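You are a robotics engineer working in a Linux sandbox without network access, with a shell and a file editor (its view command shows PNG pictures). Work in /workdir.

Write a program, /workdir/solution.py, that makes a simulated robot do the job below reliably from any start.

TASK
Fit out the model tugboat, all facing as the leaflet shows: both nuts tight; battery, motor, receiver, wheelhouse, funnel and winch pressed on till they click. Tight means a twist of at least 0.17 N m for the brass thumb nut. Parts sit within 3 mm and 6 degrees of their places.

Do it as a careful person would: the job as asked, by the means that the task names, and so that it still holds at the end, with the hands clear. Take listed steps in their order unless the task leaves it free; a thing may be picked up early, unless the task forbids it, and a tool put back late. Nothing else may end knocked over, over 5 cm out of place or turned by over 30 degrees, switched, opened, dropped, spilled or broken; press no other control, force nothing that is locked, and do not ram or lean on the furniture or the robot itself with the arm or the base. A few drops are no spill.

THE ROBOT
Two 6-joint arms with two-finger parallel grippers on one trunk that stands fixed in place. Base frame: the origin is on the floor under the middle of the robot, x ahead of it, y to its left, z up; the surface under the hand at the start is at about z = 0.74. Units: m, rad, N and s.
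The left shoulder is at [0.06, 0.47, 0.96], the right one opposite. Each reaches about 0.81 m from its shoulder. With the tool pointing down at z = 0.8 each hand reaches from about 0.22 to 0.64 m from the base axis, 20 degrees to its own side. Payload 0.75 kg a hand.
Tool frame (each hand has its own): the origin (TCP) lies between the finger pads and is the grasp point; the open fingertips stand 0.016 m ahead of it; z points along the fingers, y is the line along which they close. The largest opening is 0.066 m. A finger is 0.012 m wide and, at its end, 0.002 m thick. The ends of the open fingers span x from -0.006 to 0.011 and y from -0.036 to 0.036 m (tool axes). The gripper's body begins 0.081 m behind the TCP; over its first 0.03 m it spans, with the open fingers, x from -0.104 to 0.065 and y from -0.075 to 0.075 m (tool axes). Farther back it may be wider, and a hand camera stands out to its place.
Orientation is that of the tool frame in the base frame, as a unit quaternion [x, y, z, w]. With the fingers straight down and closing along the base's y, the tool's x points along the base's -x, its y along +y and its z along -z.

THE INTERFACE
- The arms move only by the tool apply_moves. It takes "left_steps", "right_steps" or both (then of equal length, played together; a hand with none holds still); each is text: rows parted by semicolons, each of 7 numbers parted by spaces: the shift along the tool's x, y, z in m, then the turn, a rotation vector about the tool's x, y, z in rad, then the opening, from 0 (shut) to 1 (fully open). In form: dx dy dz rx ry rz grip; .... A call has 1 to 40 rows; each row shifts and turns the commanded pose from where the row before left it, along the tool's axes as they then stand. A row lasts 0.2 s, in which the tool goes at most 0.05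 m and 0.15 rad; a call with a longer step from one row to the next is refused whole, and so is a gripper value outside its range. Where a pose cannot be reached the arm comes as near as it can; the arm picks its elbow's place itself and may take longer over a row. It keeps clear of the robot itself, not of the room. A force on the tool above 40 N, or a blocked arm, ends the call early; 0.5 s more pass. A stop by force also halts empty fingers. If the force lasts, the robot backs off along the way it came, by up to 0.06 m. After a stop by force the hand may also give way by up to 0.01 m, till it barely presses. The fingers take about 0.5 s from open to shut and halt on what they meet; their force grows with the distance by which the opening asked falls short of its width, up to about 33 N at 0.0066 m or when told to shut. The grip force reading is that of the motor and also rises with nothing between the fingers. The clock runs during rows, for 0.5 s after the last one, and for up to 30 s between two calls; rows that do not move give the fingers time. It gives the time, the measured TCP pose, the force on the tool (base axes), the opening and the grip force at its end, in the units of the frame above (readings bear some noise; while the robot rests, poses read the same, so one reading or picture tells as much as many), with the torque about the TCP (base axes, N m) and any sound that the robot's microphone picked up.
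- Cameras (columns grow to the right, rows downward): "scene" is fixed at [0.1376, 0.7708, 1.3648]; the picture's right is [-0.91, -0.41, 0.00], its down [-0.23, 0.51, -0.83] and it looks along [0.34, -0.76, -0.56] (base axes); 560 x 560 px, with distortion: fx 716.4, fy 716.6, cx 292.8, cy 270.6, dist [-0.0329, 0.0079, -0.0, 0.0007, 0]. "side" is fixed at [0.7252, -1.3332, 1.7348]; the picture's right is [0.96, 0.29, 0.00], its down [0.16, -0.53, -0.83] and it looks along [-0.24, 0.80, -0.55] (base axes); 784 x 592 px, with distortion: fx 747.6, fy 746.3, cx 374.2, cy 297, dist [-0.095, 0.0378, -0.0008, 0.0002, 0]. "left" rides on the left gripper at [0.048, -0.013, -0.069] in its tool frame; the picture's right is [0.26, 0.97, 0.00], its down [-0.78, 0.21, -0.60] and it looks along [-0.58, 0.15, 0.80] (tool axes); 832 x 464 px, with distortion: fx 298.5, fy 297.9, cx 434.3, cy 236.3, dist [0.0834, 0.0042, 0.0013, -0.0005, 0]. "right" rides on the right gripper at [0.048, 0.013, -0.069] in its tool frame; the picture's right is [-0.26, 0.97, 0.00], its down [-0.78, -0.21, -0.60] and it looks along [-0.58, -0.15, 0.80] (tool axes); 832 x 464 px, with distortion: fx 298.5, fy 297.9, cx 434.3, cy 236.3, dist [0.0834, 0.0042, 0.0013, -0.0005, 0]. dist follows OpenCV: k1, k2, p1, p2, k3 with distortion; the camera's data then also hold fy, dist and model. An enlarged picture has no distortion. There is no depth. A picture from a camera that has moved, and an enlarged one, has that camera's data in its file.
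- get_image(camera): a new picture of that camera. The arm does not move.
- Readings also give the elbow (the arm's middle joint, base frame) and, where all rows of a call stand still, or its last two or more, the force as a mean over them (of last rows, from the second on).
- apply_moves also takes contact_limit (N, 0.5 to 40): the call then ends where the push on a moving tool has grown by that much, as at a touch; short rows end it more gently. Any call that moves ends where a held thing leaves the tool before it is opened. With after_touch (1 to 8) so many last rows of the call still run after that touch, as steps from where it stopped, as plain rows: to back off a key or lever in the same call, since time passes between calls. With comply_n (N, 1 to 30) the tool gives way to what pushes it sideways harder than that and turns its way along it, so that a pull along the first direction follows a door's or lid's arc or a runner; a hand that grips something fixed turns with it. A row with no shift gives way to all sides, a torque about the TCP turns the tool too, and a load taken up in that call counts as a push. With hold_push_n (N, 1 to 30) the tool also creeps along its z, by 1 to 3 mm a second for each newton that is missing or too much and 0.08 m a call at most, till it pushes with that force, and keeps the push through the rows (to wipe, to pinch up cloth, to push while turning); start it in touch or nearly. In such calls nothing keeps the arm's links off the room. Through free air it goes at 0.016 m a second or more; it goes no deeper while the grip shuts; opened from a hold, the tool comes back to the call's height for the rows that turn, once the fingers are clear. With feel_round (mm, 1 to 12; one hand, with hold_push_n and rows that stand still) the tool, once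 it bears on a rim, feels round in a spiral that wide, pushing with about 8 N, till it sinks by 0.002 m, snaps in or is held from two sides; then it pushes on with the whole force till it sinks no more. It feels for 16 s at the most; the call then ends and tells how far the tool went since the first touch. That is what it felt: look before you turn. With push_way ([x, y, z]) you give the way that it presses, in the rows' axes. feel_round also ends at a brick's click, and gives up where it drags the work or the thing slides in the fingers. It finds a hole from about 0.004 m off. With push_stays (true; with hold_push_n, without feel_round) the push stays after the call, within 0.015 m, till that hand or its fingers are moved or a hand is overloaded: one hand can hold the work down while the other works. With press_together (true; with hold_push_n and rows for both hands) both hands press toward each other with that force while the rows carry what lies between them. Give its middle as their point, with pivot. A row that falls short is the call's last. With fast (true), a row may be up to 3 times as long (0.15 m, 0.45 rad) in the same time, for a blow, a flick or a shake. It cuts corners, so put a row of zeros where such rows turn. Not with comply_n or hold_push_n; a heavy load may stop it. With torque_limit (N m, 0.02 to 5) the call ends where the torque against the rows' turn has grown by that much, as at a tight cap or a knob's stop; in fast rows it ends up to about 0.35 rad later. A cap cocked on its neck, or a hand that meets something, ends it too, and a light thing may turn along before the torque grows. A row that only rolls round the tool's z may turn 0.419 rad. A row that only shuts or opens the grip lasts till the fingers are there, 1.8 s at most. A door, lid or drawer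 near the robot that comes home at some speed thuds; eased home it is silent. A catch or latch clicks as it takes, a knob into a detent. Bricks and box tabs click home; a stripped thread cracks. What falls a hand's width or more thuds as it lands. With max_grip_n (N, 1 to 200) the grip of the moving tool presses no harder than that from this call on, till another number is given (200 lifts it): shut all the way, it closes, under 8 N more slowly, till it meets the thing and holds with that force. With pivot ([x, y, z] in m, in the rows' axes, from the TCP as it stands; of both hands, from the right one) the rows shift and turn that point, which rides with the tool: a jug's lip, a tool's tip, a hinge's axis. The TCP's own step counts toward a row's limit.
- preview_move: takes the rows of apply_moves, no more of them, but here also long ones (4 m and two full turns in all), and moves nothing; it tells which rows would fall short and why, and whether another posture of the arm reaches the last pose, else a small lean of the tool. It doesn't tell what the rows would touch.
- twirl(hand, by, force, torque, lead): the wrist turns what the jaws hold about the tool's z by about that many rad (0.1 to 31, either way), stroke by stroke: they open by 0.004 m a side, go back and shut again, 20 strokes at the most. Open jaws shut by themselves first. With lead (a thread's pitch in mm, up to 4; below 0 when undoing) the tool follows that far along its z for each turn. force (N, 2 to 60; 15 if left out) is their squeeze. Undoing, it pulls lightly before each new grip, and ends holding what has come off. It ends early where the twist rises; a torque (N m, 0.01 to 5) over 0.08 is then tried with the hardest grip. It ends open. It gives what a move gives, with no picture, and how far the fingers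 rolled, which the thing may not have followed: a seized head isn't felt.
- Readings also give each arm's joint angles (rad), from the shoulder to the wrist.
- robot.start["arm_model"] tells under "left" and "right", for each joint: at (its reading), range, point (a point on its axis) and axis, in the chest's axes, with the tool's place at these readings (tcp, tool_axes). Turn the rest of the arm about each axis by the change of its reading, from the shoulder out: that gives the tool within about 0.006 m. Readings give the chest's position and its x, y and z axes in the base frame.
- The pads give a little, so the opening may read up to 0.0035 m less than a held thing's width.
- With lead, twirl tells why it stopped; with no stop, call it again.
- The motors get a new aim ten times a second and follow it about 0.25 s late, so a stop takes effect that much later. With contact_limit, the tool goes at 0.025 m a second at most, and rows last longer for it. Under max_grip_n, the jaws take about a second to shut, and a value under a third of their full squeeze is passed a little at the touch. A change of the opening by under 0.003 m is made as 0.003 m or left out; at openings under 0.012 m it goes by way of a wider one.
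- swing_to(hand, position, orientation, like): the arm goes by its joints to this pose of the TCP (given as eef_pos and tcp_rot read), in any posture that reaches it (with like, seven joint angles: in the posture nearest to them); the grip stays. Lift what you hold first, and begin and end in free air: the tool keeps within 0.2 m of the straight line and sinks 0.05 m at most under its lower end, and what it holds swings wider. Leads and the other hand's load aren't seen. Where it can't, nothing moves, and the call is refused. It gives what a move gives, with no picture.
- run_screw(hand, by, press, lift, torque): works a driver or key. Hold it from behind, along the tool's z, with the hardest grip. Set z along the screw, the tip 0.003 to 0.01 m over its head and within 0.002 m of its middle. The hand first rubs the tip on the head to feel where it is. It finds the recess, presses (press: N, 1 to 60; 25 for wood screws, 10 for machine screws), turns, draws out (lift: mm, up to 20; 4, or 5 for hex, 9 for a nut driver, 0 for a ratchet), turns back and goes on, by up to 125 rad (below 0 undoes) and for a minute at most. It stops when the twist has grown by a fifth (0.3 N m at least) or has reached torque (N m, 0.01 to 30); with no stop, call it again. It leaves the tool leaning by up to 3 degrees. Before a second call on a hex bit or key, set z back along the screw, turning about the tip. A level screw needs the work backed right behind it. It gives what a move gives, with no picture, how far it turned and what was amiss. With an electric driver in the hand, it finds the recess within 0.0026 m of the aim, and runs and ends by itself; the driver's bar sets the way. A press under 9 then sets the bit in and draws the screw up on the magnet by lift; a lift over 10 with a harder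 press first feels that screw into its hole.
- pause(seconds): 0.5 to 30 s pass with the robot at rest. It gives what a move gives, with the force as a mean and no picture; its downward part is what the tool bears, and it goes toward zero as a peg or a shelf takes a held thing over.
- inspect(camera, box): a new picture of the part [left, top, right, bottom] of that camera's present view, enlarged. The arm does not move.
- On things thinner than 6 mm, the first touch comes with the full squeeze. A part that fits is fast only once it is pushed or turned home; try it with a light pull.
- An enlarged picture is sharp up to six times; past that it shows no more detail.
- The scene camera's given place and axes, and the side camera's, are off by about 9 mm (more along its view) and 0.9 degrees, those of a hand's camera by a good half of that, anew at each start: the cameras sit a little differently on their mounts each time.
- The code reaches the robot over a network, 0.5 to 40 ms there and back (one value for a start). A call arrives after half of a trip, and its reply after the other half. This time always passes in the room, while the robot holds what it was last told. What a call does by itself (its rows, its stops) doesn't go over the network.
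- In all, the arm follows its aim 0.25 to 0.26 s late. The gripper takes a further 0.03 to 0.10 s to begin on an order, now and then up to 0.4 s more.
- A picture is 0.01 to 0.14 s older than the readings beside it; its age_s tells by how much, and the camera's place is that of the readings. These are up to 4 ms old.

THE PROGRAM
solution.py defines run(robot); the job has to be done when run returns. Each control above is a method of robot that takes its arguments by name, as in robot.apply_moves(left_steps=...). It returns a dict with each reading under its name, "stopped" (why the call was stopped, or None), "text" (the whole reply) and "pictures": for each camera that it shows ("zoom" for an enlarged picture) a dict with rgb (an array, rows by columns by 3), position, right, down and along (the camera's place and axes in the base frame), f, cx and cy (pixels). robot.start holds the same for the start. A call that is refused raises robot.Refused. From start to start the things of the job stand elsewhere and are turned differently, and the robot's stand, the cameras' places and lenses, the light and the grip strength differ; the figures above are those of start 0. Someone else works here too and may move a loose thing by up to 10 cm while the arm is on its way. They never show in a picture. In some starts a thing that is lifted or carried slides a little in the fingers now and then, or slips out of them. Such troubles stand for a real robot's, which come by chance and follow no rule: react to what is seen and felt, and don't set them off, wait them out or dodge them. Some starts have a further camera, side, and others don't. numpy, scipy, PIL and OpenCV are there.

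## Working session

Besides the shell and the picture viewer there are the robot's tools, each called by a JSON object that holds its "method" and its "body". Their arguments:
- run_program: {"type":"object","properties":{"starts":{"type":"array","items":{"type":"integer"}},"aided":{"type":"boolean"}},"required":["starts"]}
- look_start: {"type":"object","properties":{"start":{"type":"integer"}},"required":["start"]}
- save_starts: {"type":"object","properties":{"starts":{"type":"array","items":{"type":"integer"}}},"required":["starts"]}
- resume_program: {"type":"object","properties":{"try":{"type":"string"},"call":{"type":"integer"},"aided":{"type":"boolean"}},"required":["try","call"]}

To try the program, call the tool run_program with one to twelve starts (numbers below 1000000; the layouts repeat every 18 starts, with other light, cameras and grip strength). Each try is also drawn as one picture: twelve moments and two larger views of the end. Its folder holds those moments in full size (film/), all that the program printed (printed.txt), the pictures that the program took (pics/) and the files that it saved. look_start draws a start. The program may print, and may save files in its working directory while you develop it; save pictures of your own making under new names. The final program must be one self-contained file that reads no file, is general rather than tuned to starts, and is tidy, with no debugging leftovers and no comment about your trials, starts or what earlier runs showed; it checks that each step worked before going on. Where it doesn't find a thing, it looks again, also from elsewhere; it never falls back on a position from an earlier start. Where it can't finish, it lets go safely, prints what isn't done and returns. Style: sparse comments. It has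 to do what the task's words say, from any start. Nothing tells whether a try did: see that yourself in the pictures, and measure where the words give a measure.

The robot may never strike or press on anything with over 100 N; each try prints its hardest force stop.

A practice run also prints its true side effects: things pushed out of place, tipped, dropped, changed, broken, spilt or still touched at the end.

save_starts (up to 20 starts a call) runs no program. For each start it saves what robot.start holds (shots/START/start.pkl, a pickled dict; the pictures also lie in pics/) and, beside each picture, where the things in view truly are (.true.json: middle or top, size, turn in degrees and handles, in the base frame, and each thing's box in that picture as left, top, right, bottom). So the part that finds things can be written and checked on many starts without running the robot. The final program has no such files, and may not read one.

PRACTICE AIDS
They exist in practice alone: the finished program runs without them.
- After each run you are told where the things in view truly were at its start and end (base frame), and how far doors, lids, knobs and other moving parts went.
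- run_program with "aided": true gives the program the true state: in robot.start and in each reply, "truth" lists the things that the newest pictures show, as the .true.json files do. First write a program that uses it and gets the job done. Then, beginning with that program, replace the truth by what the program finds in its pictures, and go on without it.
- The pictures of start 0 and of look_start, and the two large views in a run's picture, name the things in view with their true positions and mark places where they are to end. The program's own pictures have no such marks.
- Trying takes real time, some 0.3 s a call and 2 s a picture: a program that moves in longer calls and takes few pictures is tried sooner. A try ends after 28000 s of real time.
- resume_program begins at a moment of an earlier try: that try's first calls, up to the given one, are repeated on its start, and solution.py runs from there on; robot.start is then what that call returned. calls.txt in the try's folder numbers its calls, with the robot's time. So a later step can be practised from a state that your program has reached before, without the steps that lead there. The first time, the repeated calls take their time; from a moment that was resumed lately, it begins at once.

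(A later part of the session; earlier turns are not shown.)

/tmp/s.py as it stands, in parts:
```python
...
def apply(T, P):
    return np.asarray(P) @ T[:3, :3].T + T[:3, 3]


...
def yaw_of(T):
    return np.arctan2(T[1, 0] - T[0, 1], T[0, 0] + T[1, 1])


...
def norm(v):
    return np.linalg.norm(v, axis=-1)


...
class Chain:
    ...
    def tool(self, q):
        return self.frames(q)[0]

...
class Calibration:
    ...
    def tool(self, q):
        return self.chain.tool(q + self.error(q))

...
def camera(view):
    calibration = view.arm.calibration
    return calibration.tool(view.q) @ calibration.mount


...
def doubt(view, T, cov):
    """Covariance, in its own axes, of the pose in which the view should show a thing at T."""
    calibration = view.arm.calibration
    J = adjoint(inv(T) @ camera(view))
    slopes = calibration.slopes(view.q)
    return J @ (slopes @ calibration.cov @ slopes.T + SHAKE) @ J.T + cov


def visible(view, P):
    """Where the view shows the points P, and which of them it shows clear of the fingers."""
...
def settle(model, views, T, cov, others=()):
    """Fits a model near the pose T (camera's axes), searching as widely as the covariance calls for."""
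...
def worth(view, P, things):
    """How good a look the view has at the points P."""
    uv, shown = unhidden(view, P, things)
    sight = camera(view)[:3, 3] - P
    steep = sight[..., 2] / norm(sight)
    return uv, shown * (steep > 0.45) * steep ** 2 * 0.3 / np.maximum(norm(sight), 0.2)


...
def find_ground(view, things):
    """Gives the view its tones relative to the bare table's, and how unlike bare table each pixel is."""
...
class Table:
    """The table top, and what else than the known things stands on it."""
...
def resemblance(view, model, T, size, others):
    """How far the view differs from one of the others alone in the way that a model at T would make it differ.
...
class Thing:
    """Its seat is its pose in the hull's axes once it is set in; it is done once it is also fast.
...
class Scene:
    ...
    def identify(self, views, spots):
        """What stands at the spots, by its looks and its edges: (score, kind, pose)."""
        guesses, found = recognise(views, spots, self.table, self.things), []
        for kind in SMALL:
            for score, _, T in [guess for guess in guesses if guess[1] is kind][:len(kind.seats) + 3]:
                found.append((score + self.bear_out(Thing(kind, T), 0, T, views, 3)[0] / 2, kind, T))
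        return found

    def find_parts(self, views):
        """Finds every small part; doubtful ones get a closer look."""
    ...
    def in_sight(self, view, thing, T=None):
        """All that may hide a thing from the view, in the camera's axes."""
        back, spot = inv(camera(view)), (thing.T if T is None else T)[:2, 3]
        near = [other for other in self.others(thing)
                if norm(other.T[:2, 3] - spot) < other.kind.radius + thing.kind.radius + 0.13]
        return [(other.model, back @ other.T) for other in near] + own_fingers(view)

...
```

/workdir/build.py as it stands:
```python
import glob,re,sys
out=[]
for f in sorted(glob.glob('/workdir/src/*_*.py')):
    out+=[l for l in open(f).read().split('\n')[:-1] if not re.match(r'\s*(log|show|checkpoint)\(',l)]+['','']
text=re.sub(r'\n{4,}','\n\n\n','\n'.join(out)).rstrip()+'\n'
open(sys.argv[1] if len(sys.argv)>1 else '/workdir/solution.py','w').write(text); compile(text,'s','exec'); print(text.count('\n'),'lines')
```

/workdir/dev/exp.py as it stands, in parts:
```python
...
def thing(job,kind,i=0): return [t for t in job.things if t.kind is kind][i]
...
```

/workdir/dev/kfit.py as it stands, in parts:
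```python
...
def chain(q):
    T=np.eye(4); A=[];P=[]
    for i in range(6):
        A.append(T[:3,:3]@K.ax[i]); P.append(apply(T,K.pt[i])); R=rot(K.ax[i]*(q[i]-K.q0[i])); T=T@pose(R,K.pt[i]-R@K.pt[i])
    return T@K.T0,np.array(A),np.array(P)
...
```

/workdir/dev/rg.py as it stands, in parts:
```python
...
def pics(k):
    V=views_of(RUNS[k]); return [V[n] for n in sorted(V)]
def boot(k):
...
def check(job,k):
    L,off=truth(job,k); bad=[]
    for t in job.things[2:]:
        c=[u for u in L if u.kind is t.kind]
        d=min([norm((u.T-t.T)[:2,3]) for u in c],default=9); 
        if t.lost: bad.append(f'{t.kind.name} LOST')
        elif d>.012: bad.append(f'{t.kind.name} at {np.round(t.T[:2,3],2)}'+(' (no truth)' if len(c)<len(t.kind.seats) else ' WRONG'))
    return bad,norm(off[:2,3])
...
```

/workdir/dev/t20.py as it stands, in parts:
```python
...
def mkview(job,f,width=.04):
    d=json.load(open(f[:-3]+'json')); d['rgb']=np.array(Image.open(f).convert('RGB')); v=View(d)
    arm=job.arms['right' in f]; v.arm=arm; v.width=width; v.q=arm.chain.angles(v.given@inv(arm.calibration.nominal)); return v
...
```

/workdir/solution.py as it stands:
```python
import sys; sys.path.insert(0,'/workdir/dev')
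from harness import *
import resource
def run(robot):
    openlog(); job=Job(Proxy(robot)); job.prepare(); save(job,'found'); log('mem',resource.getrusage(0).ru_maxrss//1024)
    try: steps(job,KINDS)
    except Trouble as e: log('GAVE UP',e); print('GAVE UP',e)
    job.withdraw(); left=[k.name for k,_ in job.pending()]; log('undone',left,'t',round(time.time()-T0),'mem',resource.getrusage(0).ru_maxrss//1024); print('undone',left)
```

{"method": "run_program", "body": {"starts": [114,124,95,97,98,99,100,101]}}

```text
start 114: the program ran to its end; ended at 1618 s after 774 calls; force stops 0; side effects: none; picture: runs/052_start114/film.png
truly, at the start (base frame, m): open tugboat hull middle [0.451, 0.183, 0.788], turned 89.0 degrees; green tugboat deck middle [0.301, 0.185, 0.754], turned -92.0 degrees; blue rudder servo middle [0.563, -0.081, 0.754], turned 61.0 degrees; ballast bar middle [0.462, -0.142, 0.748], turned 9.0 degrees; ballast bar middle [0.541, -0.026, 0.748], turned 56.0 degrees; yellow battery pack middle [0.618, 0.174, 0.754], turned 78.0 degrees; drive motor middle [0.569, 0.258, 0.755], turned 30.0 degrees; red radio receiver middle [0.648, 0.427, 0.748], turned -126.0 degrees; brass thumb nut middle [0.502, -0.239, 0.748], turned 6.0 degrees; brass thumb nut middle [0.584, 0.114, 0.748], turned 172.0 degrees; white wheelhouse middle [0.273, 0.435, 0.762], turned -95.0 degrees; orange funnel middle [0.604, -0.011, 0.761], turned 98.0 degrees; towing winch middle [0.365, -0.076, 0.753], turned 96.0 degrees; capstan drum middle [0.443, -0.29, 0.778], turned -90.0 degrees; tugboat leaflet middle [0.753, 0.119, 0.873], turned -90.0 degrees
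truly, at the end (base frame, m): open tugboat hull middle [0.445, 0.184, 0.788], turned 90.0 degrees; green tugboat deck middle [0.445, 0.184, 0.836], turned 90.0 degrees; blue rudder servo middle [0.425, 0.284, 0.792], turned 90.0 degrees; ballast bar middle [0.411, 0.16, 0.786], turned -90.0 degrees; ballast bar middle [0.479, 0.16, 0.786], turned 90.0 degrees; yellow battery pack middle [0.444, 0.151, 0.793], turned 90.0 degrees; drive motor middle [0.445, 0.232, 0.793], turned 90.0 degrees; red radio receiver middle [0.444, 0.097, 0.786], turned 90.0 degrees; brass thumb nut middle [0.444, 0.063, 0.834], turned 126.0 degrees; brass thumb nut middle [0.445, 0.313, 0.834], turned 123.0 degrees; white wheelhouse middle [0.445, 0.137, 0.866], turned 90.0 degrees; orange funnel middle [0.445, 0.191, 0.865], turned 148.0 degrees; towing winch middle [0.445, 0.237, 0.857], turned 90.0 degrees; brass crown nut middle [0.313, -0.48, 0.748], turned 90.0 degrees; capstan bar middle [0.348, -0.675, 0.757], turned -88.0 degrees; planked capstan base middle [0.453, -0.45, 0.798], turned -90.0 degrees
undone []

start 124: the program ran to its end; ended at 1427 s after 682 calls; force stops 0; side effects: none; picture: runs/052_start124/film.png
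truly, at the start (base frame, m): open tugboat hull middle [0.509, -0.023, 0.788], turned -91.0 degrees; green tugboat deck middle [0.325, 0.039, 0.754], turned 92.0 degrees; blue rudder servo middle [0.46, -0.271, 0.754], turned -174.0 degrees; ballast bar middle [0.63, -0.099, 0.748], turned 98.0 degrees; ballast bar middle [0.502, -0.244, 0.748], turned -86.0 degrees; yellow battery pack middle [0.441, 0.225, 0.754], turned 13.0 degrees; drive motor middle [0.279, 0.238, 0.755], turned -6.0 degrees; red radio receiver middle [0.529, 0.225, 0.748], turned 74.0 degrees; brass thumb nut middle [0.348, -0.25, 0.748], turned 59.0 degrees; brass thumb nut middle [0.25, -0.187, 0.748], turned 144.0 degrees; white wheelhouse middle [0.665, 0.195, 0.762], turned -117.0 degrees; orange funnel middle [0.425, -0.383, 0.761], turned -72.0 degrees; towing winch middle [0.291, -0.304, 0.753], turned 40.0 degrees; capstan drum middle [0.443, -0.49, 0.778], turned -90.0 degrees
truly, at the end (base frame, m): open tugboat hull middle [0.37, -0.027, 0.788], turned -92.0 degrees; green tugboat deck middle [0.369, -0.028, 0.836], turned -92.0 degrees; blue rudder servo middle [0.387, -0.127, 0.792], turned -91.0 degrees; ballast bar middle [0.337, -0.003, 0.786], turned -91.0 degrees; yellow battery pack middle [0.371, 0.005, 0.793], turned -92.0 degrees; drive motor middle [0.369, -0.075, 0.793], turned -92.0 degrees; red radio receiver middle [0.372, 0.059, 0.786], turned -92.0 degrees; brass thumb nut middle [0.367, -0.157, 0.834], turned -154.0 degrees; brass thumb nut middle [0.373, 0.093, 0.834], turned 70.0 degrees; white wheelhouse middle [0.371, 0.019, 0.866], turned -92.0 degrees; orange funnel middle [0.369, -0.035, 0.865], turned 93.0 degrees; towing winch middle [0.368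, -0.081, 0.857], turned -92.0 degrees; capstan drum middle [0.443, -0.49, 0.778], turned -90.0 degrees; brass crown nut middle [0.313, -0.68, 0.748], turned 90.0 degrees; planked capstan base middle [0.453, -0.65, 0.798], turned -90.0 degrees
undone []

start 95: the program ran to its end; ended at 1476 s after 737 calls; force stops 0; side effects: none; picture: runs/052_start95/film.png
truly, at the start (base frame, m): open tugboat hull middle [0.474, 0.096, 0.788], turned -94.0 degrees; green tugboat deck middle [0.299, 0.121, 0.754], turned -90.0 degrees; blue rudder servo middle [0.365, -0.274, 0.754], turned -8.0 degrees; ballast bar middle [0.617, -0.104, 0.748], turned 56.0 degrees; ballast bar middle [0.584, -0.019, 0.748], turned -73.0 degrees; yellow battery pack middle [0.607, 0.152, 0.754], turned -121.0 degrees; drive motor middle [0.524, 0.364, 0.755], turned -67.0 degrees; red radio receiver middle [0.614, 0.331, 0.748], turned -11.0 degrees; brass thumb nut middle [0.563, -0.23, 0.748], turned -55.0 degrees; brass thumb nut middle [0.335, -0.135, 0.748], turned -30.0 degrees; white wheelhouse middle [0.391, 0.352, 0.762], turned -69.0 degrees; orange funnel middle [0.269, -0.158, 0.761], turned 133.0 degrees; towing winch middle [0.518, -0.132, 0.753], turned 74.0 degrees; capstan drum middle [0.443, -0.34, 0.778], turned -90.0 degrees
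truly, at the end (base frame, m): open tugboat hull middle [0.374, 0.112, 0.788], turned -87.0 degrees; green tugboat deck middle [0.373, 0.113, 0.836], turned -87.0 degrees; blue rudder servo middle [0.398, 0.014, 0.792], turned -87.0 degrees; ballast bar middle [0.406, 0.137, 0.786], turned 93.0 degrees; ballast bar middle [0.339, 0.134, 0.786], turned -87.0 degrees; yellow battery pack middle [0.372, 0.144, 0.793], turned -87.0 degrees; drive motor middle [0.376, 0.064, 0.793], turned -87.0 degrees; red radio receiver middle [0.369, 0.198, 0.786], turned -87.0 degrees; brass thumb nut middle [0.38, -0.017, 0.834], turned -168.0 degrees; brass thumb nut middle [0.368, 0.232, 0.834], turned -7.0 degrees; white wheelhouse middle [0.371, 0.159, 0.866], turned -87.0 degrees; orange funnel middle [0.374, 0.105, 0.865], turned -69.0 degrees; towing winch middle [0.376, 0.059, 0.857], turned 93.0 degrees; brass crown nut middle [0.313, -0.53, 0.748], turned 90.0 degrees; planked capstan base middle [0.453, -0.5, 0.798], turned -90.0 degrees; capstan drum middle [0.443, -0.34, 0.778], turned -90.0 degrees
undone []

start 97: the program ran to its end; ended at 1312 s after 618 calls; force stops 0; side effects: none; picture: runs/052_start97/film.png
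truly, at the start (base frame, m): open tugboat hull middle [0.534, 0.239, 0.788], turned 84.0 degrees; green tugboat deck middle [0.311, 0.162, 0.754], turned -90.0 degrees; blue rudder servo middle [0.509, -0.255, 0.754], turned -79.0 degrees; ballast bar middle [0.502, -0.117, 0.748], turned 2.0 degrees; ballast bar middle [0.416, 0.189, 0.748], turned 117.0 degrees; yellow battery pack middle [0.415, 0.339, 0.754], turned -120.0 degrees; drive motor middle [0.507, 0.452, 0.755], turned 59.0 degrees; red radio receiver middle [0.244, 0.375, 0.748], turned 143.0 degrees; brass thumb nut middle [0.451, -0.014, 0.748], turned 142.0 degrees; brass thumb nut middle [0.576, 0.029, 0.748], turned 145.0 degrees; white wheelhouse middle [0.352, 0.421, 0.762], turned -110.0 degrees; orange funnel middle [0.409, 0.041, 0.761], turned 59.0 degrees; towing winch middle [0.302, -0.097, 0.753], turned -101.0 degrees; capstan drum middle [0.443, -0.29, 0.778], turned -90.0 degrees
truly, at the end (base frame, m): open tugboat hull middle [0.512, 0.241, 0.788], turned 86.0 degrees; green tugboat deck middle [0.512, 0.241, 0.836], turned 86.0 degrees; blue rudder servo middle [0.499, 0.342, 0.792], turned 86.0 degrees; ballast bar middle [0.543, 0.215, 0.786], turned 86.0 degrees; ballast bar middle [0.476, 0.22, 0.786], turned -95.0 degrees; yellow battery pack middle [0.509, 0.209, 0.793], turned 86.0 degrees; drive motor middle [0.515, 0.289, 0.793], turned 86.0 degrees; red radio receiver middle [0.505, 0.155, 0.786], turned -94.0 degrees; brass thumb nut middle [0.503, 0.121, 0.834], turned 96.0 degrees; brass thumb nut middle [0.521, 0.37, 0.834], turned -135.0 degrees; white wheelhouse middle [0.508, 0.195, 0.866], turned 86.0 degrees; orange funnel middle [0.512, 0.249, 0.865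], turned 29.0 degrees; towing winch middle [0.515, 0.295, 0.857], turned -95.0 degrees; brass crown nut middle [0.313, -0.48, 0.748], turned 90.0 degrees; planked capstan base middle [0.453, -0.45, 0.798], turned -90.0 degrees; capstan bar middle [0.348, -0.675, 0.757], turned -88.0 degrees
undone []

start 98: the program ran to its end; ended at 1605 s after 746 calls; force stops 0; side effects: none; picture: runs/052_start98/film.png
truly, at the start (base frame, m): open tugboat hull middle [0.476, 0.198, 0.788], turned -97.0 degrees; green tugboat deck middle [0.314, 0.127, 0.754], turned -88.0 degrees; blue rudder servo middle [0.34, -0.092, 0.754], turned 9.0 degrees; ballast bar middle [0.455, 0.001, 0.748], turned 14.0 degrees; ballast bar middle [0.35, -0.176, 0.748], turned 59.0 degrees; yellow battery pack middle [0.55, 0.413, 0.754], turned -42.0 degrees; drive motor middle [0.611, 0.062, 0.755], turned 175.0 degrees; red radio receiver middle [0.362, 0.419, 0.748], turned 43.0 degrees; brass thumb nut middle [0.435, -0.104, 0.748], turned -127.0 degrees; brass thumb nut middle [0.59, -0.179, 0.748], turned -145.0 degrees; white wheelhouse middle [0.294, 0.348, 0.762], turned 66.0 degrees; orange funnel middle [0.62, -0.019, 0.761], turned -111.0 degrees; towing winch middle [0.445, -0.049, 0.753], turned -57.0 degrees; capstan drum middle [0.443, -0.29, 0.778], turned -90.0 degrees
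truly, at the end (base frame, m): open tugboat hull middle [0.468, 0.199, 0.788], turned -95.0 degrees; green tugboat deck middle [0.468, 0.198, 0.836], turned -94.0 degrees; blue rudder servo middle [0.48, 0.098, 0.792], turned -94.0 degrees; ballast bar middle [0.504, 0.219, 0.786], turned 86.0 degrees; ballast bar middle [0.436, 0.225, 0.786], turned 86.0 degrees; yellow battery pack middle [0.471, 0.231, 0.793], turned -95.0 degrees; drive motor middle [0.464, 0.151, 0.793], turned -95.0 degrees; red radio receiver middle [0.475, 0.285, 0.786], turned 84.0 degrees; brass thumb nut middle [0.477, 0.319, 0.834], turned 137.0 degrees; brass thumb nut middle [0.458, 0.069, 0.834], turned -35.0 degrees; white wheelhouse middle [0.472, 0.244, 0.866], turned -94.0 degrees; orange funnel middle [0.468, 0.19, 0.865], turned -10.0 degrees; towing winch middle [0.464, 0.144, 0.857], turned -94.0 degrees; brass crown nut middle [0.313, -0.48, 0.748], turned 90.0 degrees; capstan bar middle [0.348, -0.675, 0.757], turned -88.0 degrees; planked capstan base middle [0.453, -0.45, 0.798], turned -90.0 degrees
undone []

start 99: the program ran to its end; ended at 1430 s after 719 calls; force stops 0; side effects: none; picture: runs/052_start99/film.png
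truly, at the start (base frame, m): open tugboat hull middle [0.47, -0.06, 0.788], turned -91.0 degrees; green tugboat deck middle [0.296, -0.069, 0.754], turned -88.0 degrees; blue rudder servo middle [0.283, -0.298, 0.754], turned 17.0 degrees; ballast bar middle [0.449, -0.301, 0.748], turned 49.0 degrees; ballast bar middle [0.349, -0.351, 0.748], turned 159.0 degrees; yellow battery pack middle [0.372, 0.206, 0.754], turned 106.0 degrees; drive motor middle [0.463, 0.168, 0.755], turned -158.0 degrees; red radio receiver middle [0.272, 0.192, 0.748], turned -170.0 degrees; brass thumb nut middle [0.454, -0.404, 0.748], turned 151.0 degrees; brass thumb nut middle [0.6, -0.292, 0.748], turned -151.0 degrees; white wheelhouse middle [0.598, 0.023, 0.762], turned -84.0 degrees; orange funnel middle [0.286, -0.411, 0.761], turned 67.0 degrees; towing winch middle [0.621, -0.137, 0.753], turned -159.0 degrees; capstan drum middle [0.443, -0.49, 0.778], turned -90.0 degrees
truly, at the end (base frame, m): open tugboat hull middle [0.385, -0.065, 0.788], turned -91.0 degrees; green tugboat deck middle [0.386, -0.065, 0.836], turned -91.0 degrees; blue rudder servo middle [0.403, -0.165, 0.792], turned -91.0 degrees; ballast bar middle [0.419, -0.042, 0.786], turned 89.0 degrees; ballast bar middle [0.352, -0.041, 0.786], turned -91.0 degrees; yellow battery pack middle [0.386, -0.033, 0.793], turned -91.0 degrees; drive motor middle [0.384, -0.113, 0.793], turned -91.0 degrees; red radio receiver middle [0.387, 0.021, 0.786], turned 89.0 degrees; brass thumb nut middle [0.382, -0.195, 0.834], turned 129.0 degrees; brass thumb nut middle [0.387, 0.055, 0.834], turned -175.0 degrees; white wheelhouse middle [0.387, -0.019, 0.866], turned -91.0 degrees; orange funnel middle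 [0.386, -0.073, 0.865], turned -18.0 degrees; towing winch middle [0.385, -0.119, 0.857], turned -91.0 degrees; capstan drum middle [0.443, -0.49, 0.778], turned -90.0 degrees; brass crown nut middle [0.313, -0.68, 0.748], turned 90.0 degrees; planked capstan base middle [0.453, -0.65, 0.798], turned -90.0 degrees
undone []

start 100: the program ran to its end; ended at 1613 s after 797 calls; force stops 0; side effects: none; picture: runs/052_start100/film.png
truly, at the start (base frame, m): open tugboat hull middle [0.454, 0.152, 0.788], turned -88.0 degrees; green tugboat deck middle [0.289, 0.181, 0.754], turned -90.0 degrees; blue rudder servo middle [0.313, -0.032, 0.754], turned -65.0 degrees; ballast bar middle [0.584, 0.06, 0.748], turned -15.0 degrees; ballast bar middle [0.463, -0.089, 0.748], turned -67.0 degrees; yellow battery pack middle [0.422, 0.355, 0.754], turned 173.0 degrees; drive motor middle [0.562, 0.374, 0.755], turned 89.0 degrees; red radio receiver middle [0.553, 0.236, 0.748], turned 16.0 degrees; brass thumb nut middle [0.366, -0.136, 0.748], turned -109.0 degrees; brass thumb nut middle [0.559, -0.026, 0.748], turned 146.0 degrees; white wheelhouse middle [0.37, 0.418, 0.762], turned 1.0 degrees; orange funnel middle [0.623, -0.101, 0.761], turned -48.0 degrees; towing winch middle [0.577, -0.166, 0.753], turned 24.0 degrees; capstan drum middle [0.443, -0.29, 0.778], turned -90.0 degrees; planked capstan base middle [0.453, -0.45, 0.798], turned -90.0 degrees
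truly, at the end (base frame, m): open tugboat hull middle [0.383, 0.161, 0.788], turned -84.0 degrees; green tugboat deck middle [0.384, 0.161, 0.836], turned -84.0 degrees; blue rudder servo middle [0.414, 0.064, 0.792], turned -84.0 degrees; ballast bar middle [0.414, 0.188, 0.786], turned 96.0 degrees; yellow battery pack middle [0.38, 0.193, 0.793], turned -84.0 degrees; drive motor middle [0.389, 0.113, 0.793], turned -84.0 degrees; red radio receiver middle [0.374, 0.247, 0.786], turned 96.0 degrees; brass thumb nut middle [0.398, 0.032, 0.834], turned -109.0 degrees; brass thumb nut middle [0.37, 0.28, 0.834], turned -177.0 degrees; white wheelhouse middle [0.379, 0.207, 0.866], turned -84.0 degrees; orange funnel middle [0.385, 0.153, 0.865], turned -157.0 degrees; towing winch middle [0.39, 0.108, 0.857], turned -84.0 degrees; brass crown nut middle [0.313, -0.48, 0.748], turned 90.0 degrees; capstan bar middle [0.348, -0.675, 0.757], turned -88.0 degrees; planked capstan base middle [0.453, -0.45, 0.798], turned -90.0 degrees; capstan bar middle [0.39, -0.675, 0.757], turned -93.0 degrees
undone []

start 101: the program ran to its end; ended at 1430 s after 716 calls; force stops 0; side effects: none; picture: runs/052_start101/film.png
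truly, at the start (base frame, m): open tugboat hull middle [0.453, 0.032, 0.788], turned -86.0 degrees; green tugboat deck middle [0.288, 0.078, 0.754], turned -88.0 degrees; blue rudder servo middle [0.279, -0.219, 0.754], turned 12.0 degrees; ballast bar middle [0.626, -0.293, 0.748], turned -156.0 degrees; ballast bar middle [0.421, -0.233, 0.748], turned 50.0 degrees; yellow battery pack middle [0.61, 0.107, 0.754], turned 1.0 degrees; drive motor middle [0.53, 0.244, 0.755], turned 10.0 degrees; red radio receiver middle [0.426, 0.281, 0.748], turned 156.0 degrees; brass thumb nut middle [0.355, -0.229, 0.748], turned 143.0 degrees; brass thumb nut middle [0.485, -0.277, 0.748], turned -141.0 degrees; white wheelhouse middle [0.306, 0.348, 0.762], turned -83.0 degrees; orange funnel middle [0.559, -0.138, 0.761], turned 176.0 degrees; towing winch middle [0.562, 0.184, 0.753], turned -150.0 degrees; capstan drum middle [0.443, -0.39, 0.778], turned -90.0 degrees
truly, at the end (base frame, m): open tugboat hull middle [0.395, 0.035, 0.788], turned -83.0 degrees; green tugboat deck middle [0.395, 0.035, 0.836], turned -83.0 degrees; blue rudder servo middle [0.427, -0.061, 0.792], turned -83.0 degrees; ballast bar middle [0.425, 0.063, 0.786], turned -83.0 degrees; ballast bar middle [0.358, 0.054, 0.786], turned 97.0 degrees; yellow battery pack middle [0.39, 0.068, 0.793], turned -83.0 degrees; drive motor middle [0.401, -0.012, 0.793], turned -83.0 degrees; red radio receiver middle [0.384, 0.121, 0.786], turned 97.0 degrees; brass thumb nut middle [0.379, 0.155, 0.834], turned -156.0 degrees; brass thumb nut middle [0.411, -0.093, 0.834], turned -152.0 degrees; white wheelhouse middle [0.389, 0.081, 0.866], turned -83.0 degrees; orange funnel middle [0.396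, 0.028, 0.865], turned -166.0 degrees; towing winch middle [0.402, -0.018, 0.857], turned 98.0 degrees; brass crown nut middle [0.313, -0.58, 0.748], turned 90.0 degrees; capstan drum middle [0.443, -0.39, 0.778], turned -90.0 degrees; planked capstan base middle [0.453, -0.55, 0.798], turned -90.0 degrees
undone []
```

```bash
cd /workdir; python3 build.py; cp solution.py sol_052.py; for r in runs/052_*; do echo "== $r"; grep -hE "^(LOST|STUCK|GAVE|  REFUSED|TROUBLE|again|doubt|found|TIGHT)|left the tool|thud|passed its" $r/log.txt | cut -c1-110 | sed 's/stopped in row [0-9]* ([a-z ]*): the //' | tr '\n' '|'; echo; done
```

```text
2471 lines
== runs/052_start100
found thu139 thu123 fun122 ser116 rec115 bat115 win115 mot113 whe109 bal104 bal96 bat64 bat60 bat59 rec58 mot4|  #237 apply_moves {} | held thing left the tool; the commanded pose is now |LOST the motor is not where it was|  #386 apply_moves {} | held thing left the tool; the commanded pose is now|LOST the thumb nut is not where it was|TIGHT None 0.259|TIGHT None 0.202|TIGHT torque grew by the amount asked; the commanded pose is now the measur|
== runs/052_start101
found thu127 thu124 rec118 bat114 fun112 ser108 win107 whe95 bal94 bal94 mot86 bat64 bat60 bat57 win53 bal41 b|TIGHT torque grew by the amount asked; the commanded pose is now the measure|TIGHT torque grew by the amount asked; the commanded pose is now the measur|
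== runs/052_start114
found thu130 fun125 rec124 ser122 win116 thu115 bat108 whe100 bal95 bal91 mot88 bat63 bat61 bat58 win54 rec52 |LOST the ballast bar is not where it was|TIGHT torque grew by the amount asked; the commanded pose is now the measure|TIGHT torque grew by the amount asked; the commanded pose is now the measure|
== runs/052_start124
found thu128 fun122 win117 rec115 ser111 bat109 thu99 bal89 whe87 mot86 bal84 bat59 bat56 bat52 rec51 mot37|TIGHT None 0.231|TIGHT torque grew by the amount asked; the commanded pose is now the measure|TIGHT None 0.11|TIGHT torque grew by the amount asked; the commanded pose is now the measur|
== runs/052_start95
doubt [ 0.618 -0.101  0.74 ]|found thu136 rec126 win113 ser110 whe110 mot103 bat102 fun100 thu97 bal83 bal68 bat59 bat57 bat55 fun42 bal41 |  #323 apply_moves {} | held thing left the tool; the commanded pose is now |LOST the deck is not where it was|again 0.6763194298028545 0.7520968857619563 536|  #408 apply_moves {} | held thing left the tool; the commanded pose is now |LOST the thumb nut is not where it was|TIGHT torque grew by the amount asked; the commanded pose is now the measure|TIGHT torque grew by the amount asked; the commanded pose is now the measur|
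== runs/052_start97
doubt [0.423 0.193 0.74 ]|found thu134 thu132 win120 rec119 bat119 fun111 whe106 ser105 bal96 mot92 bal79 bat62 bat57 bat56 rec55 rec54 |TIGHT torque grew by the amount asked; the commanded pose is now the measure|TIGHT torque grew by the amount asked; the commanded pose is now the measure|
== runs/052_start98
found thu137 fun131 thu124 ser114 win110 rec109 bat108 mot102 bal101 whe100 bal90 bat65 bat58 bat57 rec48 mot4|LOST the motor is not where it was|  #318 apply_moves {} | held thing left the tool; the commanded pose is now |LOST the deck is not where it was|again 0.512541182314869 0.7192913008891934 540|TIGHT torque grew by the amount asked; the commanded pose is now the measure|TIGHT torque grew by the amount asked; the commanded pose is now the measure|
== runs/052_start99
found thu134 fun120 thu118 win117 rec116 ser114 bat112 bal97 mot94 bal94 whe87 bal65 rec55 bat52 bat49 bat45 b|TIGHT None 0.156|TIGHT None 0.154|TIGHT None 0.175|TIGHT None 0.128|TIGHT torque grew by the amount asked; the commanded pose is now the measur|TIGHT torque grew by the amount asked; the commanded pose is now the measur|TROUBLE the fingers missed the wheelhouse|TROUBLE the fingers missed the wheelhouse|
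```

```bash
cd /workdir; awk '/===== wheelhouse/,/===== funnel/' runs/052_start99/log.txt | cut -c1-150 | head -90; ls runs/052_start99/o6*; grep -n "seek ballast" runs/052_start95/log.txt
```

```text
===== wheelhouse call 566 t 1823
plan wheelhouse left w 40 tilt -42 skew -10 cost 3.8 7.8
seek wheelhouse 1.09/0 1.09/0 0.80/0 0.77/0 0.00/0
   lower [-1.1  1.3 46.6] [3.2 1.  4.4] 0.0 1.16
   lower [ 0.5  0.9 19.5] [ 1.8 -0.8  1.1] 0.0 1.36
   lower [-0.6  1.4  6.6] [ 1.4 -0.7  0.2] 0.0 1.44
   lower [-0.4 -0.2  3.9] [ 1.3 -1.3 -0.1] 0.0 1.25
   lower [-0.3 -0.3  0.3] [ 1.1 -1.1 -0.1] 0.0 1.52
shut 0.043 0.04 [ 0.35 -0.59 -0.54  0.98 -1.09 -0.05]
TROUBLE the fingers missed the wheelhouse
plan wheelhouse left w 40 tilt -45 skew -10 cost 5.1 8.0
seek wheelhouse 1.08/0 0.92/0 0.64/0 0.61/0 0.00/0
   lower [-3.  -1.1 47.5] [-1.8  0.8 -1.8] 0.0 0.77
   lower [-2.7 -0.5 18.6] [-1.4  1.  -0.1] 0.0 1.26
   lower [ 0.3 -0.8 12.1] [-0.8  0.4  0.1] 0.0 1.08
   lower [0.6 0.1 4.8] [-0.8  0.3  0.1] 0.0 0.69
   lower [-0.6  0.8  0.2] [-0.7  0.9  0. ] 0.0 1.24
shut 0.0428 0.04 [ 0.23  0.35 -0.23 -0.8   0.91  0.19]
TROUBLE the fingers missed the wheelhouse
plan wheelhouse left w 40 tilt 45 skew 20 cost 6.3 7.8
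seek wheelhouse 1.00/0 1.00/0 0.72/0 0.72/0 0.00/0
   lower [-3.1 -2.3 48.5] [ 0.6 -0.5 -0.7] 0.0 0.81
   lower [-3.  -2.3 20.7] [-0.  0. -0.] 0.0 1.15
   lower [-2.5  1.2  6.7] [-0.1 -0.1 -0.3] 0.0 1.68
   lower [-0.   0.3  3.1] [ 0.1  0.1 -0.2] 0.0 1.71
   lower [0.3 0.4 1.4] [ 0.1  0.1 -0.2] 0.0 1.75
   lower [ 0.1 -0.5 -0.4] [0.2 0.5 0.4] 0.0 1.64
shut 0.0421 0.04 [ 1.32 -1.02  0.78  0.32  0.82  0.56]
held wheelhouse 0.16 276 [ 0.65  0.51  0.01 -0.27  0.33  0.68] slid 0.75 326 [  9.59  -4.93   4.36 -10.05   0.09   1.62]
onward inf 8.0 0.31
   lower [-5.9  3.2 11.6] [-0.9 -1.6 -0.3] 0.0 -1.99
   lower [ 1.9 -0.4 17.7] [0.5 0.7 0.2] 6.4 1.12
   lower [-0.1  0.8  6.8] [ 0.2  0.3 -0.1] 0.0 1.14
   lower [-0.5  0.4  1.2] [ 0.2  0.  -0.1] 0.0 1.65
   lower [-1.  -0.1  0.4] [-0.1 -0.   0.1] 1.1 1.16
set [ 1.07 -0.38 -1.63  0.11 -0.2  -0.43] [-2.42  1.84  2.49]
plan wheelhouse left w 40 tilt 10 skew 0 cost 0.4 1.5
seek wheelhouse 1.00/0 1.00/0 0.72/0 0.72/0 0.00/0
   lower [ 0.7  3.9 50.3] [-0.3 -0.8 -0.6] 0.0 1.15
   lower [-1.   1.  22.3] [ 0.  -0.4 -0.4] 0.0 0.71
   lower [-0.1  0.6  8.9] [ 0.1 -0.2 -0.1] 0.0 0.97
   lower [0.6 0.2 4.2] [ 0.1 -0.   0.2] 0.0 1.55
   lower [-0.5 -0.8  2. ] [-0.1  0.3  0.1] 0.0 1.16
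   lower [-0.2 -1.   1.4] [-0.1  0.4  0.3] 1.8 1.37
   lower [-3.5  1.4 -4.3] [-0.4 -0.6  0.1] 0.0 0.93
   lower [-1.2  0.1 -5. ] [-0.1 -0.1  0.1] 0.0 0.63
   lower [ 1.2 -0.7  4.4] [ 0.2 -0.  -0.2] 0.0 -2.04
   lower [ 2.  -1.4  5.5] [ 0.2  0.2 -0.2] 2.4 -1.29
   lower [ 1.4 -1.   5. ] [0.1 0.2 0.4] 5.4 -1.38
   lower [ 0.1 -1.9  4. ] [-0.2  0.4  0.4] 8.1 -1.22
   lower [-0.3 -0.4  3. ] [-0.1  0.1  0.1] 10.4 -1.22
   lower [0.  0.1 2.6] [ 0.1  0.1 -0.2] 13.0 -0.65
   lower [ 0.8 -0.7  2.7] [ 0.2  0.3 -0.2] 15.3 0.19
   lower [ 0.3 -0.3  2.6] [0.2 0.2 0.4] 17.7 0.51
   lower [ 0.4 -0.4  2.5] [0.2 0.2 0.1] 20.1 1.07
   lower [ 1.  -0.4  2. ] [0.3 0.3 0. ] 22.3 1.09
   lower [ 0.8 -1.5  1.7] [-0.   0.6  0.1] 24.1 1.1
shut 0.0419 0.04 [ 1.59  0.1  -1.14 -0.08  0.52  0.03]
held wheelhouse 0.64 304 [-0.26  0.02 -0.2   0.09 -0.43  0.14] slid 0.64 305 [-0.26 -0.04 -0.38 -0.07 -0.49  0.16]
onward 1.6 inf 0.08
held wheelhouse 0.63 306 [-0.18  0.08 -0.2   0.2  -0.5   0.11] slid 0.62 303 [-0.13  0.08 -0.32  0.19 -0.64  0.1 ]
locate deck 0.95 0.8 506 [-0.25 -0.53  1.52 -0.11 -0.46  0.09]
== checkpoint over_632 call 632
   lower [ 0.5 -0.3 13.5] [ 0.  -1.1 -0.1] 0.0 0.93
   lower [-1.3 -1.5  5.5] [-0.5 -0.7 -0. ] 0.0 1.12
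   lower [ 0.6 -0.1  2.4] [-0.5 -0.7 -0. ] 0.0 0.82
   lower [ 0.   0.6 -0.8] [-0.5 -0.9 -0.1] 0.0 0.72
at [ 0.18  0.4   1.55 -0.34  0.55 -0.05] [ 0.49 -0.45  2.97]
at [ 0.18  0.4   1.55 -0.34  0.55 -0.05] [ 0.49 -0.45  2.97]
at [ 0.18  0.4   1.55 -0.34  0.55 -0.05] [ 0.49 -0.45  2.97]
pressed 14 [382.4 -16.6 882.6] [-1.43  2.89 12.96]
pressed 22 [382.3 -17.6 882.4] [-5.27  8.71 19.15]
pressed 27 [382.3 -18.1 882.3] [-7.5  13.1  26.34]
   relax [-4.32  5.77  9.8 ]
   relax [ 3.32 -4.15  7.23]
locate deck 0.96 0.84 481 [-0.38  0.57  1.46 -0.06 -0.36  0.06]
locate wheelhouse 0.49 0.45 208 [-0.68  0.02  0.49 -0.03  0.    0.02]
locate wheelhouse 0.52 0.49 210 [-0.1   0.06  0.81  0.05 -0.95  0.09]
   lower [-1.7 -1.   7.2] [-1.3 -1.7 -0.3] 0.0 0.44
   lower [-1.3 -0.4  1.3] [-1.3 -1.6  0. ] 0.0 0.73
   lower [-0.8 -0.   1.3] [-1.1 -1.3  0.3] 1.2 0.84
   lower [ 0.1 -0.1  0.3] [-0.8 -1.1  0.1] 2.4 0.67
pressed 4 [383.1 -14.7 896.9] [ 3.07 -4.98  2.92]
pressed 14 [383.4 -17.  896.1] [ 0.85 -2.19  9.9 ]
  #654 apply_moves {'hold_push_n': 22} | heard: snap
pressed 22 [383.3 -17.7 895.3] [-3.35  4.34 18.07]
== checkpoint done_657 call 657
===== funnel call 657 t 2067
runs/052_start99/o609_lying.jpg
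runs/052_start99/o630_held.jpg
runs/052_start99/o632_hover.jpg
runs/052_start99/o645_seated.jpg
runs/052_start99/o662_lying.jpg
runs/052_start99/o670_held.jpg
runs/052_start99/o672_hover.jpg
runs/052_start99/o689_lying.jpg
runs/052_start99/o697_held.jpg
42:seek ballast bar 0.76/0 0.72/0 0.00/0
58:seek ballast bar 0.90/0 0.89/0 0.00/0
91:seek ballast bar 1.04/0 1.04/0 0.47/0 0.24/0 0.00/0
106:seek ballast bar 0.75/0 0.75/0 0.00/0
```

{"method": "save_starts", "body": {"starts": [114,124,95,97,98,99,100,101]}}

```text
shots/114: start.pkl, pics/000_scene.true.json, pics/000_right.true.json, pics/000_left.true.json, pics/000_side.true.json
shots/124: start.pkl, pics/000_scene.true.json, pics/000_right.true.json, pics/000_left.true.json, pics/000_side.true.json
shots/95: start.pkl, pics/000_scene.true.json, pics/000_right.true.json, pics/000_left.true.json, pics/000_side.true.json
shots/97: start.pkl, pics/000_scene.true.json, pics/000_right.true.json, pics/000_left.true.json, pics/000_side.true.json
shots/98: start.pkl, pics/000_scene.true.json, pics/000_right.true.json, pics/000_left.true.json, pics/000_side.true.json
shots/99: start.pkl, pics/000_scene.true.json, pics/000_right.true.json, pics/000_left.true.json, pics/000_side.true.json
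shots/100: start.pkl, pics/000_scene.true.json, pics/000_right.true.json, pics/000_left.true.json, pics/000_side.true.json
shots/101: start.pkl, pics/000_scene.true.json, pics/000_right.true.json, pics/000_left.true.json, pics/000_side.true.json
```

```bash
cd /workdir/dev; cat > rc.py <<'EOF'
from rg import *
lib.log=lambda *a:0; ims=[]
k=int(sys.argv[1]); p=np.array([float(sys.argv[2]),float(sys.argv[3]),TABLE]); job,views=boot(k)
for v in views: find_ground(v,job.things)
job.table=Table(views,job.things); P=pics(k)
extra=[v for v in (mkview(job,f,.066) for f in P[20:26] if 'zoom' not in f) if abs(v.arm.chain.tool(v.q)[2,3]-TRAVEL)<.015]
for v in extra: find_ground(v,job.things)
views+=extra; job.table=Table(views,job.things)
f=job.identify(views,job.table.spots[norm(job.table.spots-p)<.025]); print([(round(s,2),kind.name,T[:2,3].round(3)) for s,kind,T in f]); s,kind,T=max(f,key=lambda a:a[0])
for v in sorted(views,key=lambda view:worth(view,apply(T,kind.model.points),job.things)[1].mean())[-5:][::-1]:
    th=Thing(kind,T); around=job.in_sight(v,th,T); r=[]
    for m in (kind.model,kind.model.glinting):
        g=settle(m,[v],inv(camera(v))@T,doubt(v,T,LYING),around); r+=[round(g.support,2),round(resemblance(v,m,g.T,kind.size+7*MM,around),2)]
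    print(r)
    uv=visible(v,T[None,:3,3])[0][0].astype(int); im=cv2.copyMakeBorder(v.rgb[:,:,::-1],50,50,50,50,0)[uv[1]:uv[1]+100,uv[0]:uv[0]+100]; ims.append(cv2.resize(im,None,fx=2.4,fy=2.4,interpolation=cv2.INTER_CUBIC))
cv2.imwrite(f'../v/c{k}.png',np.hstack(ims))
EOF
python3 rc.py 95 0.618 -0.101 & python3 rc.py 97 0.423 0.193 > /tmp/o; wait; cat /tmp/o; python3 -c "
import cv2,numpy as np
cv2.imwrite('../v/a.png',np.vstack([cv2.imread('../v/c95.png'),cv2.imread('../v/c97.png')]))"
```

```text
[(np.float64(0.87), 'ballast bar', array([ 0.618, -0.101]))]
[np.float64(0.54), np.float32(0.46), np.float64(0.46), np.float32(0.32)]
[np.float64(0.58), np.float32(0.6), np.float64(0.6), np.float32(0.48)]
[np.float64(0.66), np.float32(0.54), np.float64(0.44), np.float32(0.34)]
[np.float64(0.67), np.float32(0.6), np.float64(0.47), np.float32(0.48)]
[np.float64(0.73), np.float32(0.65), np.float64(0.49), np.float32(0.54)]
[(np.float64(0.79), 'ballast bar', array([0.408, 0.187]))]
[np.float64(0.54), np.float32(0.38), np.float64(0.56), np.float32(0.53)]
[np.float64(0.62), np.float32(0.35), np.float64(0.61), np.float32(0.26)]
[np.float64(0.66), np.float32(0.56), np.float64(0.74), np.float32(0.66)]
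[np.float64(0.65), np.float32(0.48), np.float64(0.62), np.float32(0.32)]
[np.float64(0.68), np.float32(0.64), np.float64(0.74), np.float32(0.55)]
```

View /workdir/v/a.png

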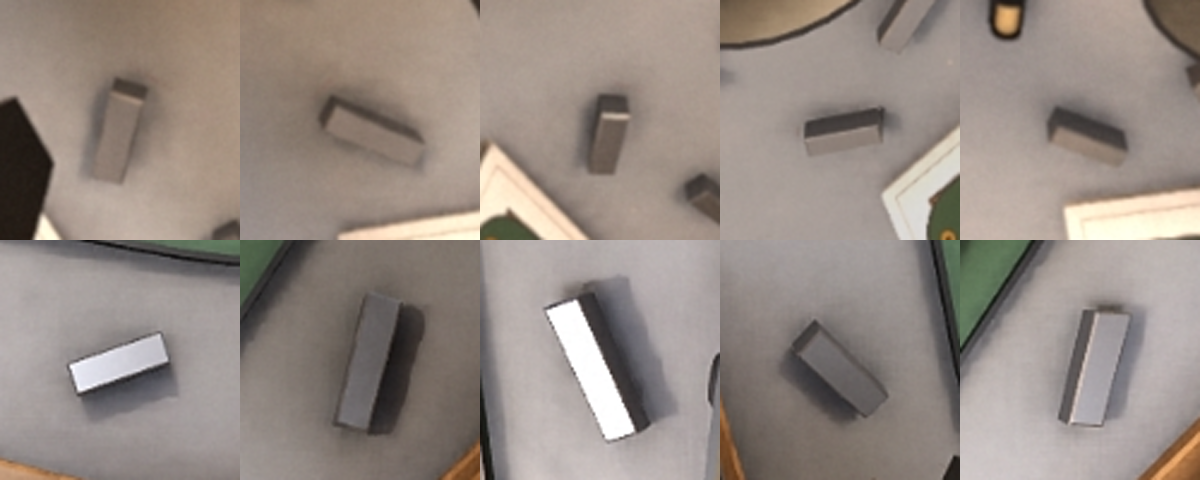

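```bash
cd /workdir/dev; cat > rd.py <<'EOF'
from rg import *
lib.log=print; k=int(sys.argv[1]); job,views=boot(k)
ob=Job.bear_out
def bo(self,thing,rest,T,views,count=2):
    r=ob(self,thing,rest,T,views,count)
    if thing.kind is BAR: print('  bar',T[:2,3].round(3),round(yaw_of(T)/DEG),round(r[0],2),r[1][:2,3].round(3),round(yaw_of(r[1])/DEG),len(views))
    return r
Job.bear_out=bo; job.find_parts(views); print(check(job,k),job.unseen)
EOF
python3 rd.py 95 & python3 rd.py 99 > /tmp/o; wait; cat /tmp/o; grep -m3 -n "#\|doubt\|found" ../runs/052_start95/log.txt | cut -c1-100; sed -n 44,58p ../runs/052_start95/calls.txt
```

```text
  bar [ 0.618 -0.101] 60 0.85 [ 0.618 -0.1  ] 59 20
  bar [ 0.585 -0.017] 110 0.84 [ 0.585 -0.016] 108 20
  bar [0.525 0.244] 130 0.2 [0.525 0.245] 130 20
  bar [0.441 0.247] 40 0.2 [0.441 0.247] 39 20
  bar [ 0.231 -0.557] 100 0.26 [ 0.231 -0.558] 99 20
found thu132 rec125 win118 whe114 bat113 ser109 thu106 mot104 fun99 bal91 bal87 bat66 bat60 bat55 rec43 bal41 bal37 bal34 rec30 rec28
([], np.float64(0.003856335914238601)) []
  bar [ 0.444 -0.302] 50 0.83 [ 0.445 -0.302] 49 22
  bar [ 0.345 -0.353] 160 0.87 [ 0.345 -0.352] 159 22
  bar [ 0.51  -0.572] 10 0.64 [ 0.512 -0.573] 8 22
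  bar [0.687 0.187] 30 0.41 [0.688 0.184] 27 22
  bar [0.672 0.145] 80 0.4 [0.671 0.145] 77 22
found thu135 fun118 ser116 bat115 thu113 rec113 win101 bal95 bal93 whe87 mot87 bal66 rec56 bat53 bat50 bal47 bal46 bat45 rec40 rec35
([], np.float64(0.004811621658012788)) [array([0.56651591, 0.01199148, 0.745     ]), array([0.56651591, 0.01199148, 0.745     ])]
1:doubt [ 0.618 -0.101  0.74 ]
2:found thu136 rec126 win113 ser110 whe110 mot103 bat102 fun100 thu97 bal83 bal68 bat59 bat57 bat55 
3:== checkpoint found call 46
44 85.5 s get_image
45 120.5 s apply_moves
46 120.5 s get_image
47 130.3 s apply_moves
48 136.6 s apply_moves
49 136.6 s get_image
50 138.7 s apply_moves
51 140.1 s apply_moves
52 141.2 s apply_moves
53 142.3 s apply_moves
54 143.4 s apply_moves
55 144.7 s apply_moves
56 146.4 s apply_moves
57 146.4 s get_image
58 149.0 s apply_moves
```

```bash
cd /workdir; ls; wc -l src/*; cmp solution.py sol_052.py && echo same
```

```text
L.sh
a1.py
a2.py
a3.py
a4.py
bak_src_039
bak_src_043
build.py
dev
leaf.py
m.py
pics
runs
shots
sol_046.py
sol_048.py
sol_052.py
solution.py
src
start0
tab.py
v
    91 src/a_math.py
   339 src/b_model.py
    60 src/c_gripper.py
   106 src/d_chain.py
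    89 src/e_calib.py
    73 src/f_boat.py
   115 src/g_parts.py
   200 src/h_arm.py
   116 src/i_find.py
   255 src/ia_recognise.py
   306 src/j_plan.py
   208 src/k_scene.py
   346 src/l_hands.py
   192 src/m_job.py
    13 src/z_run.py
  2509 total
same
```

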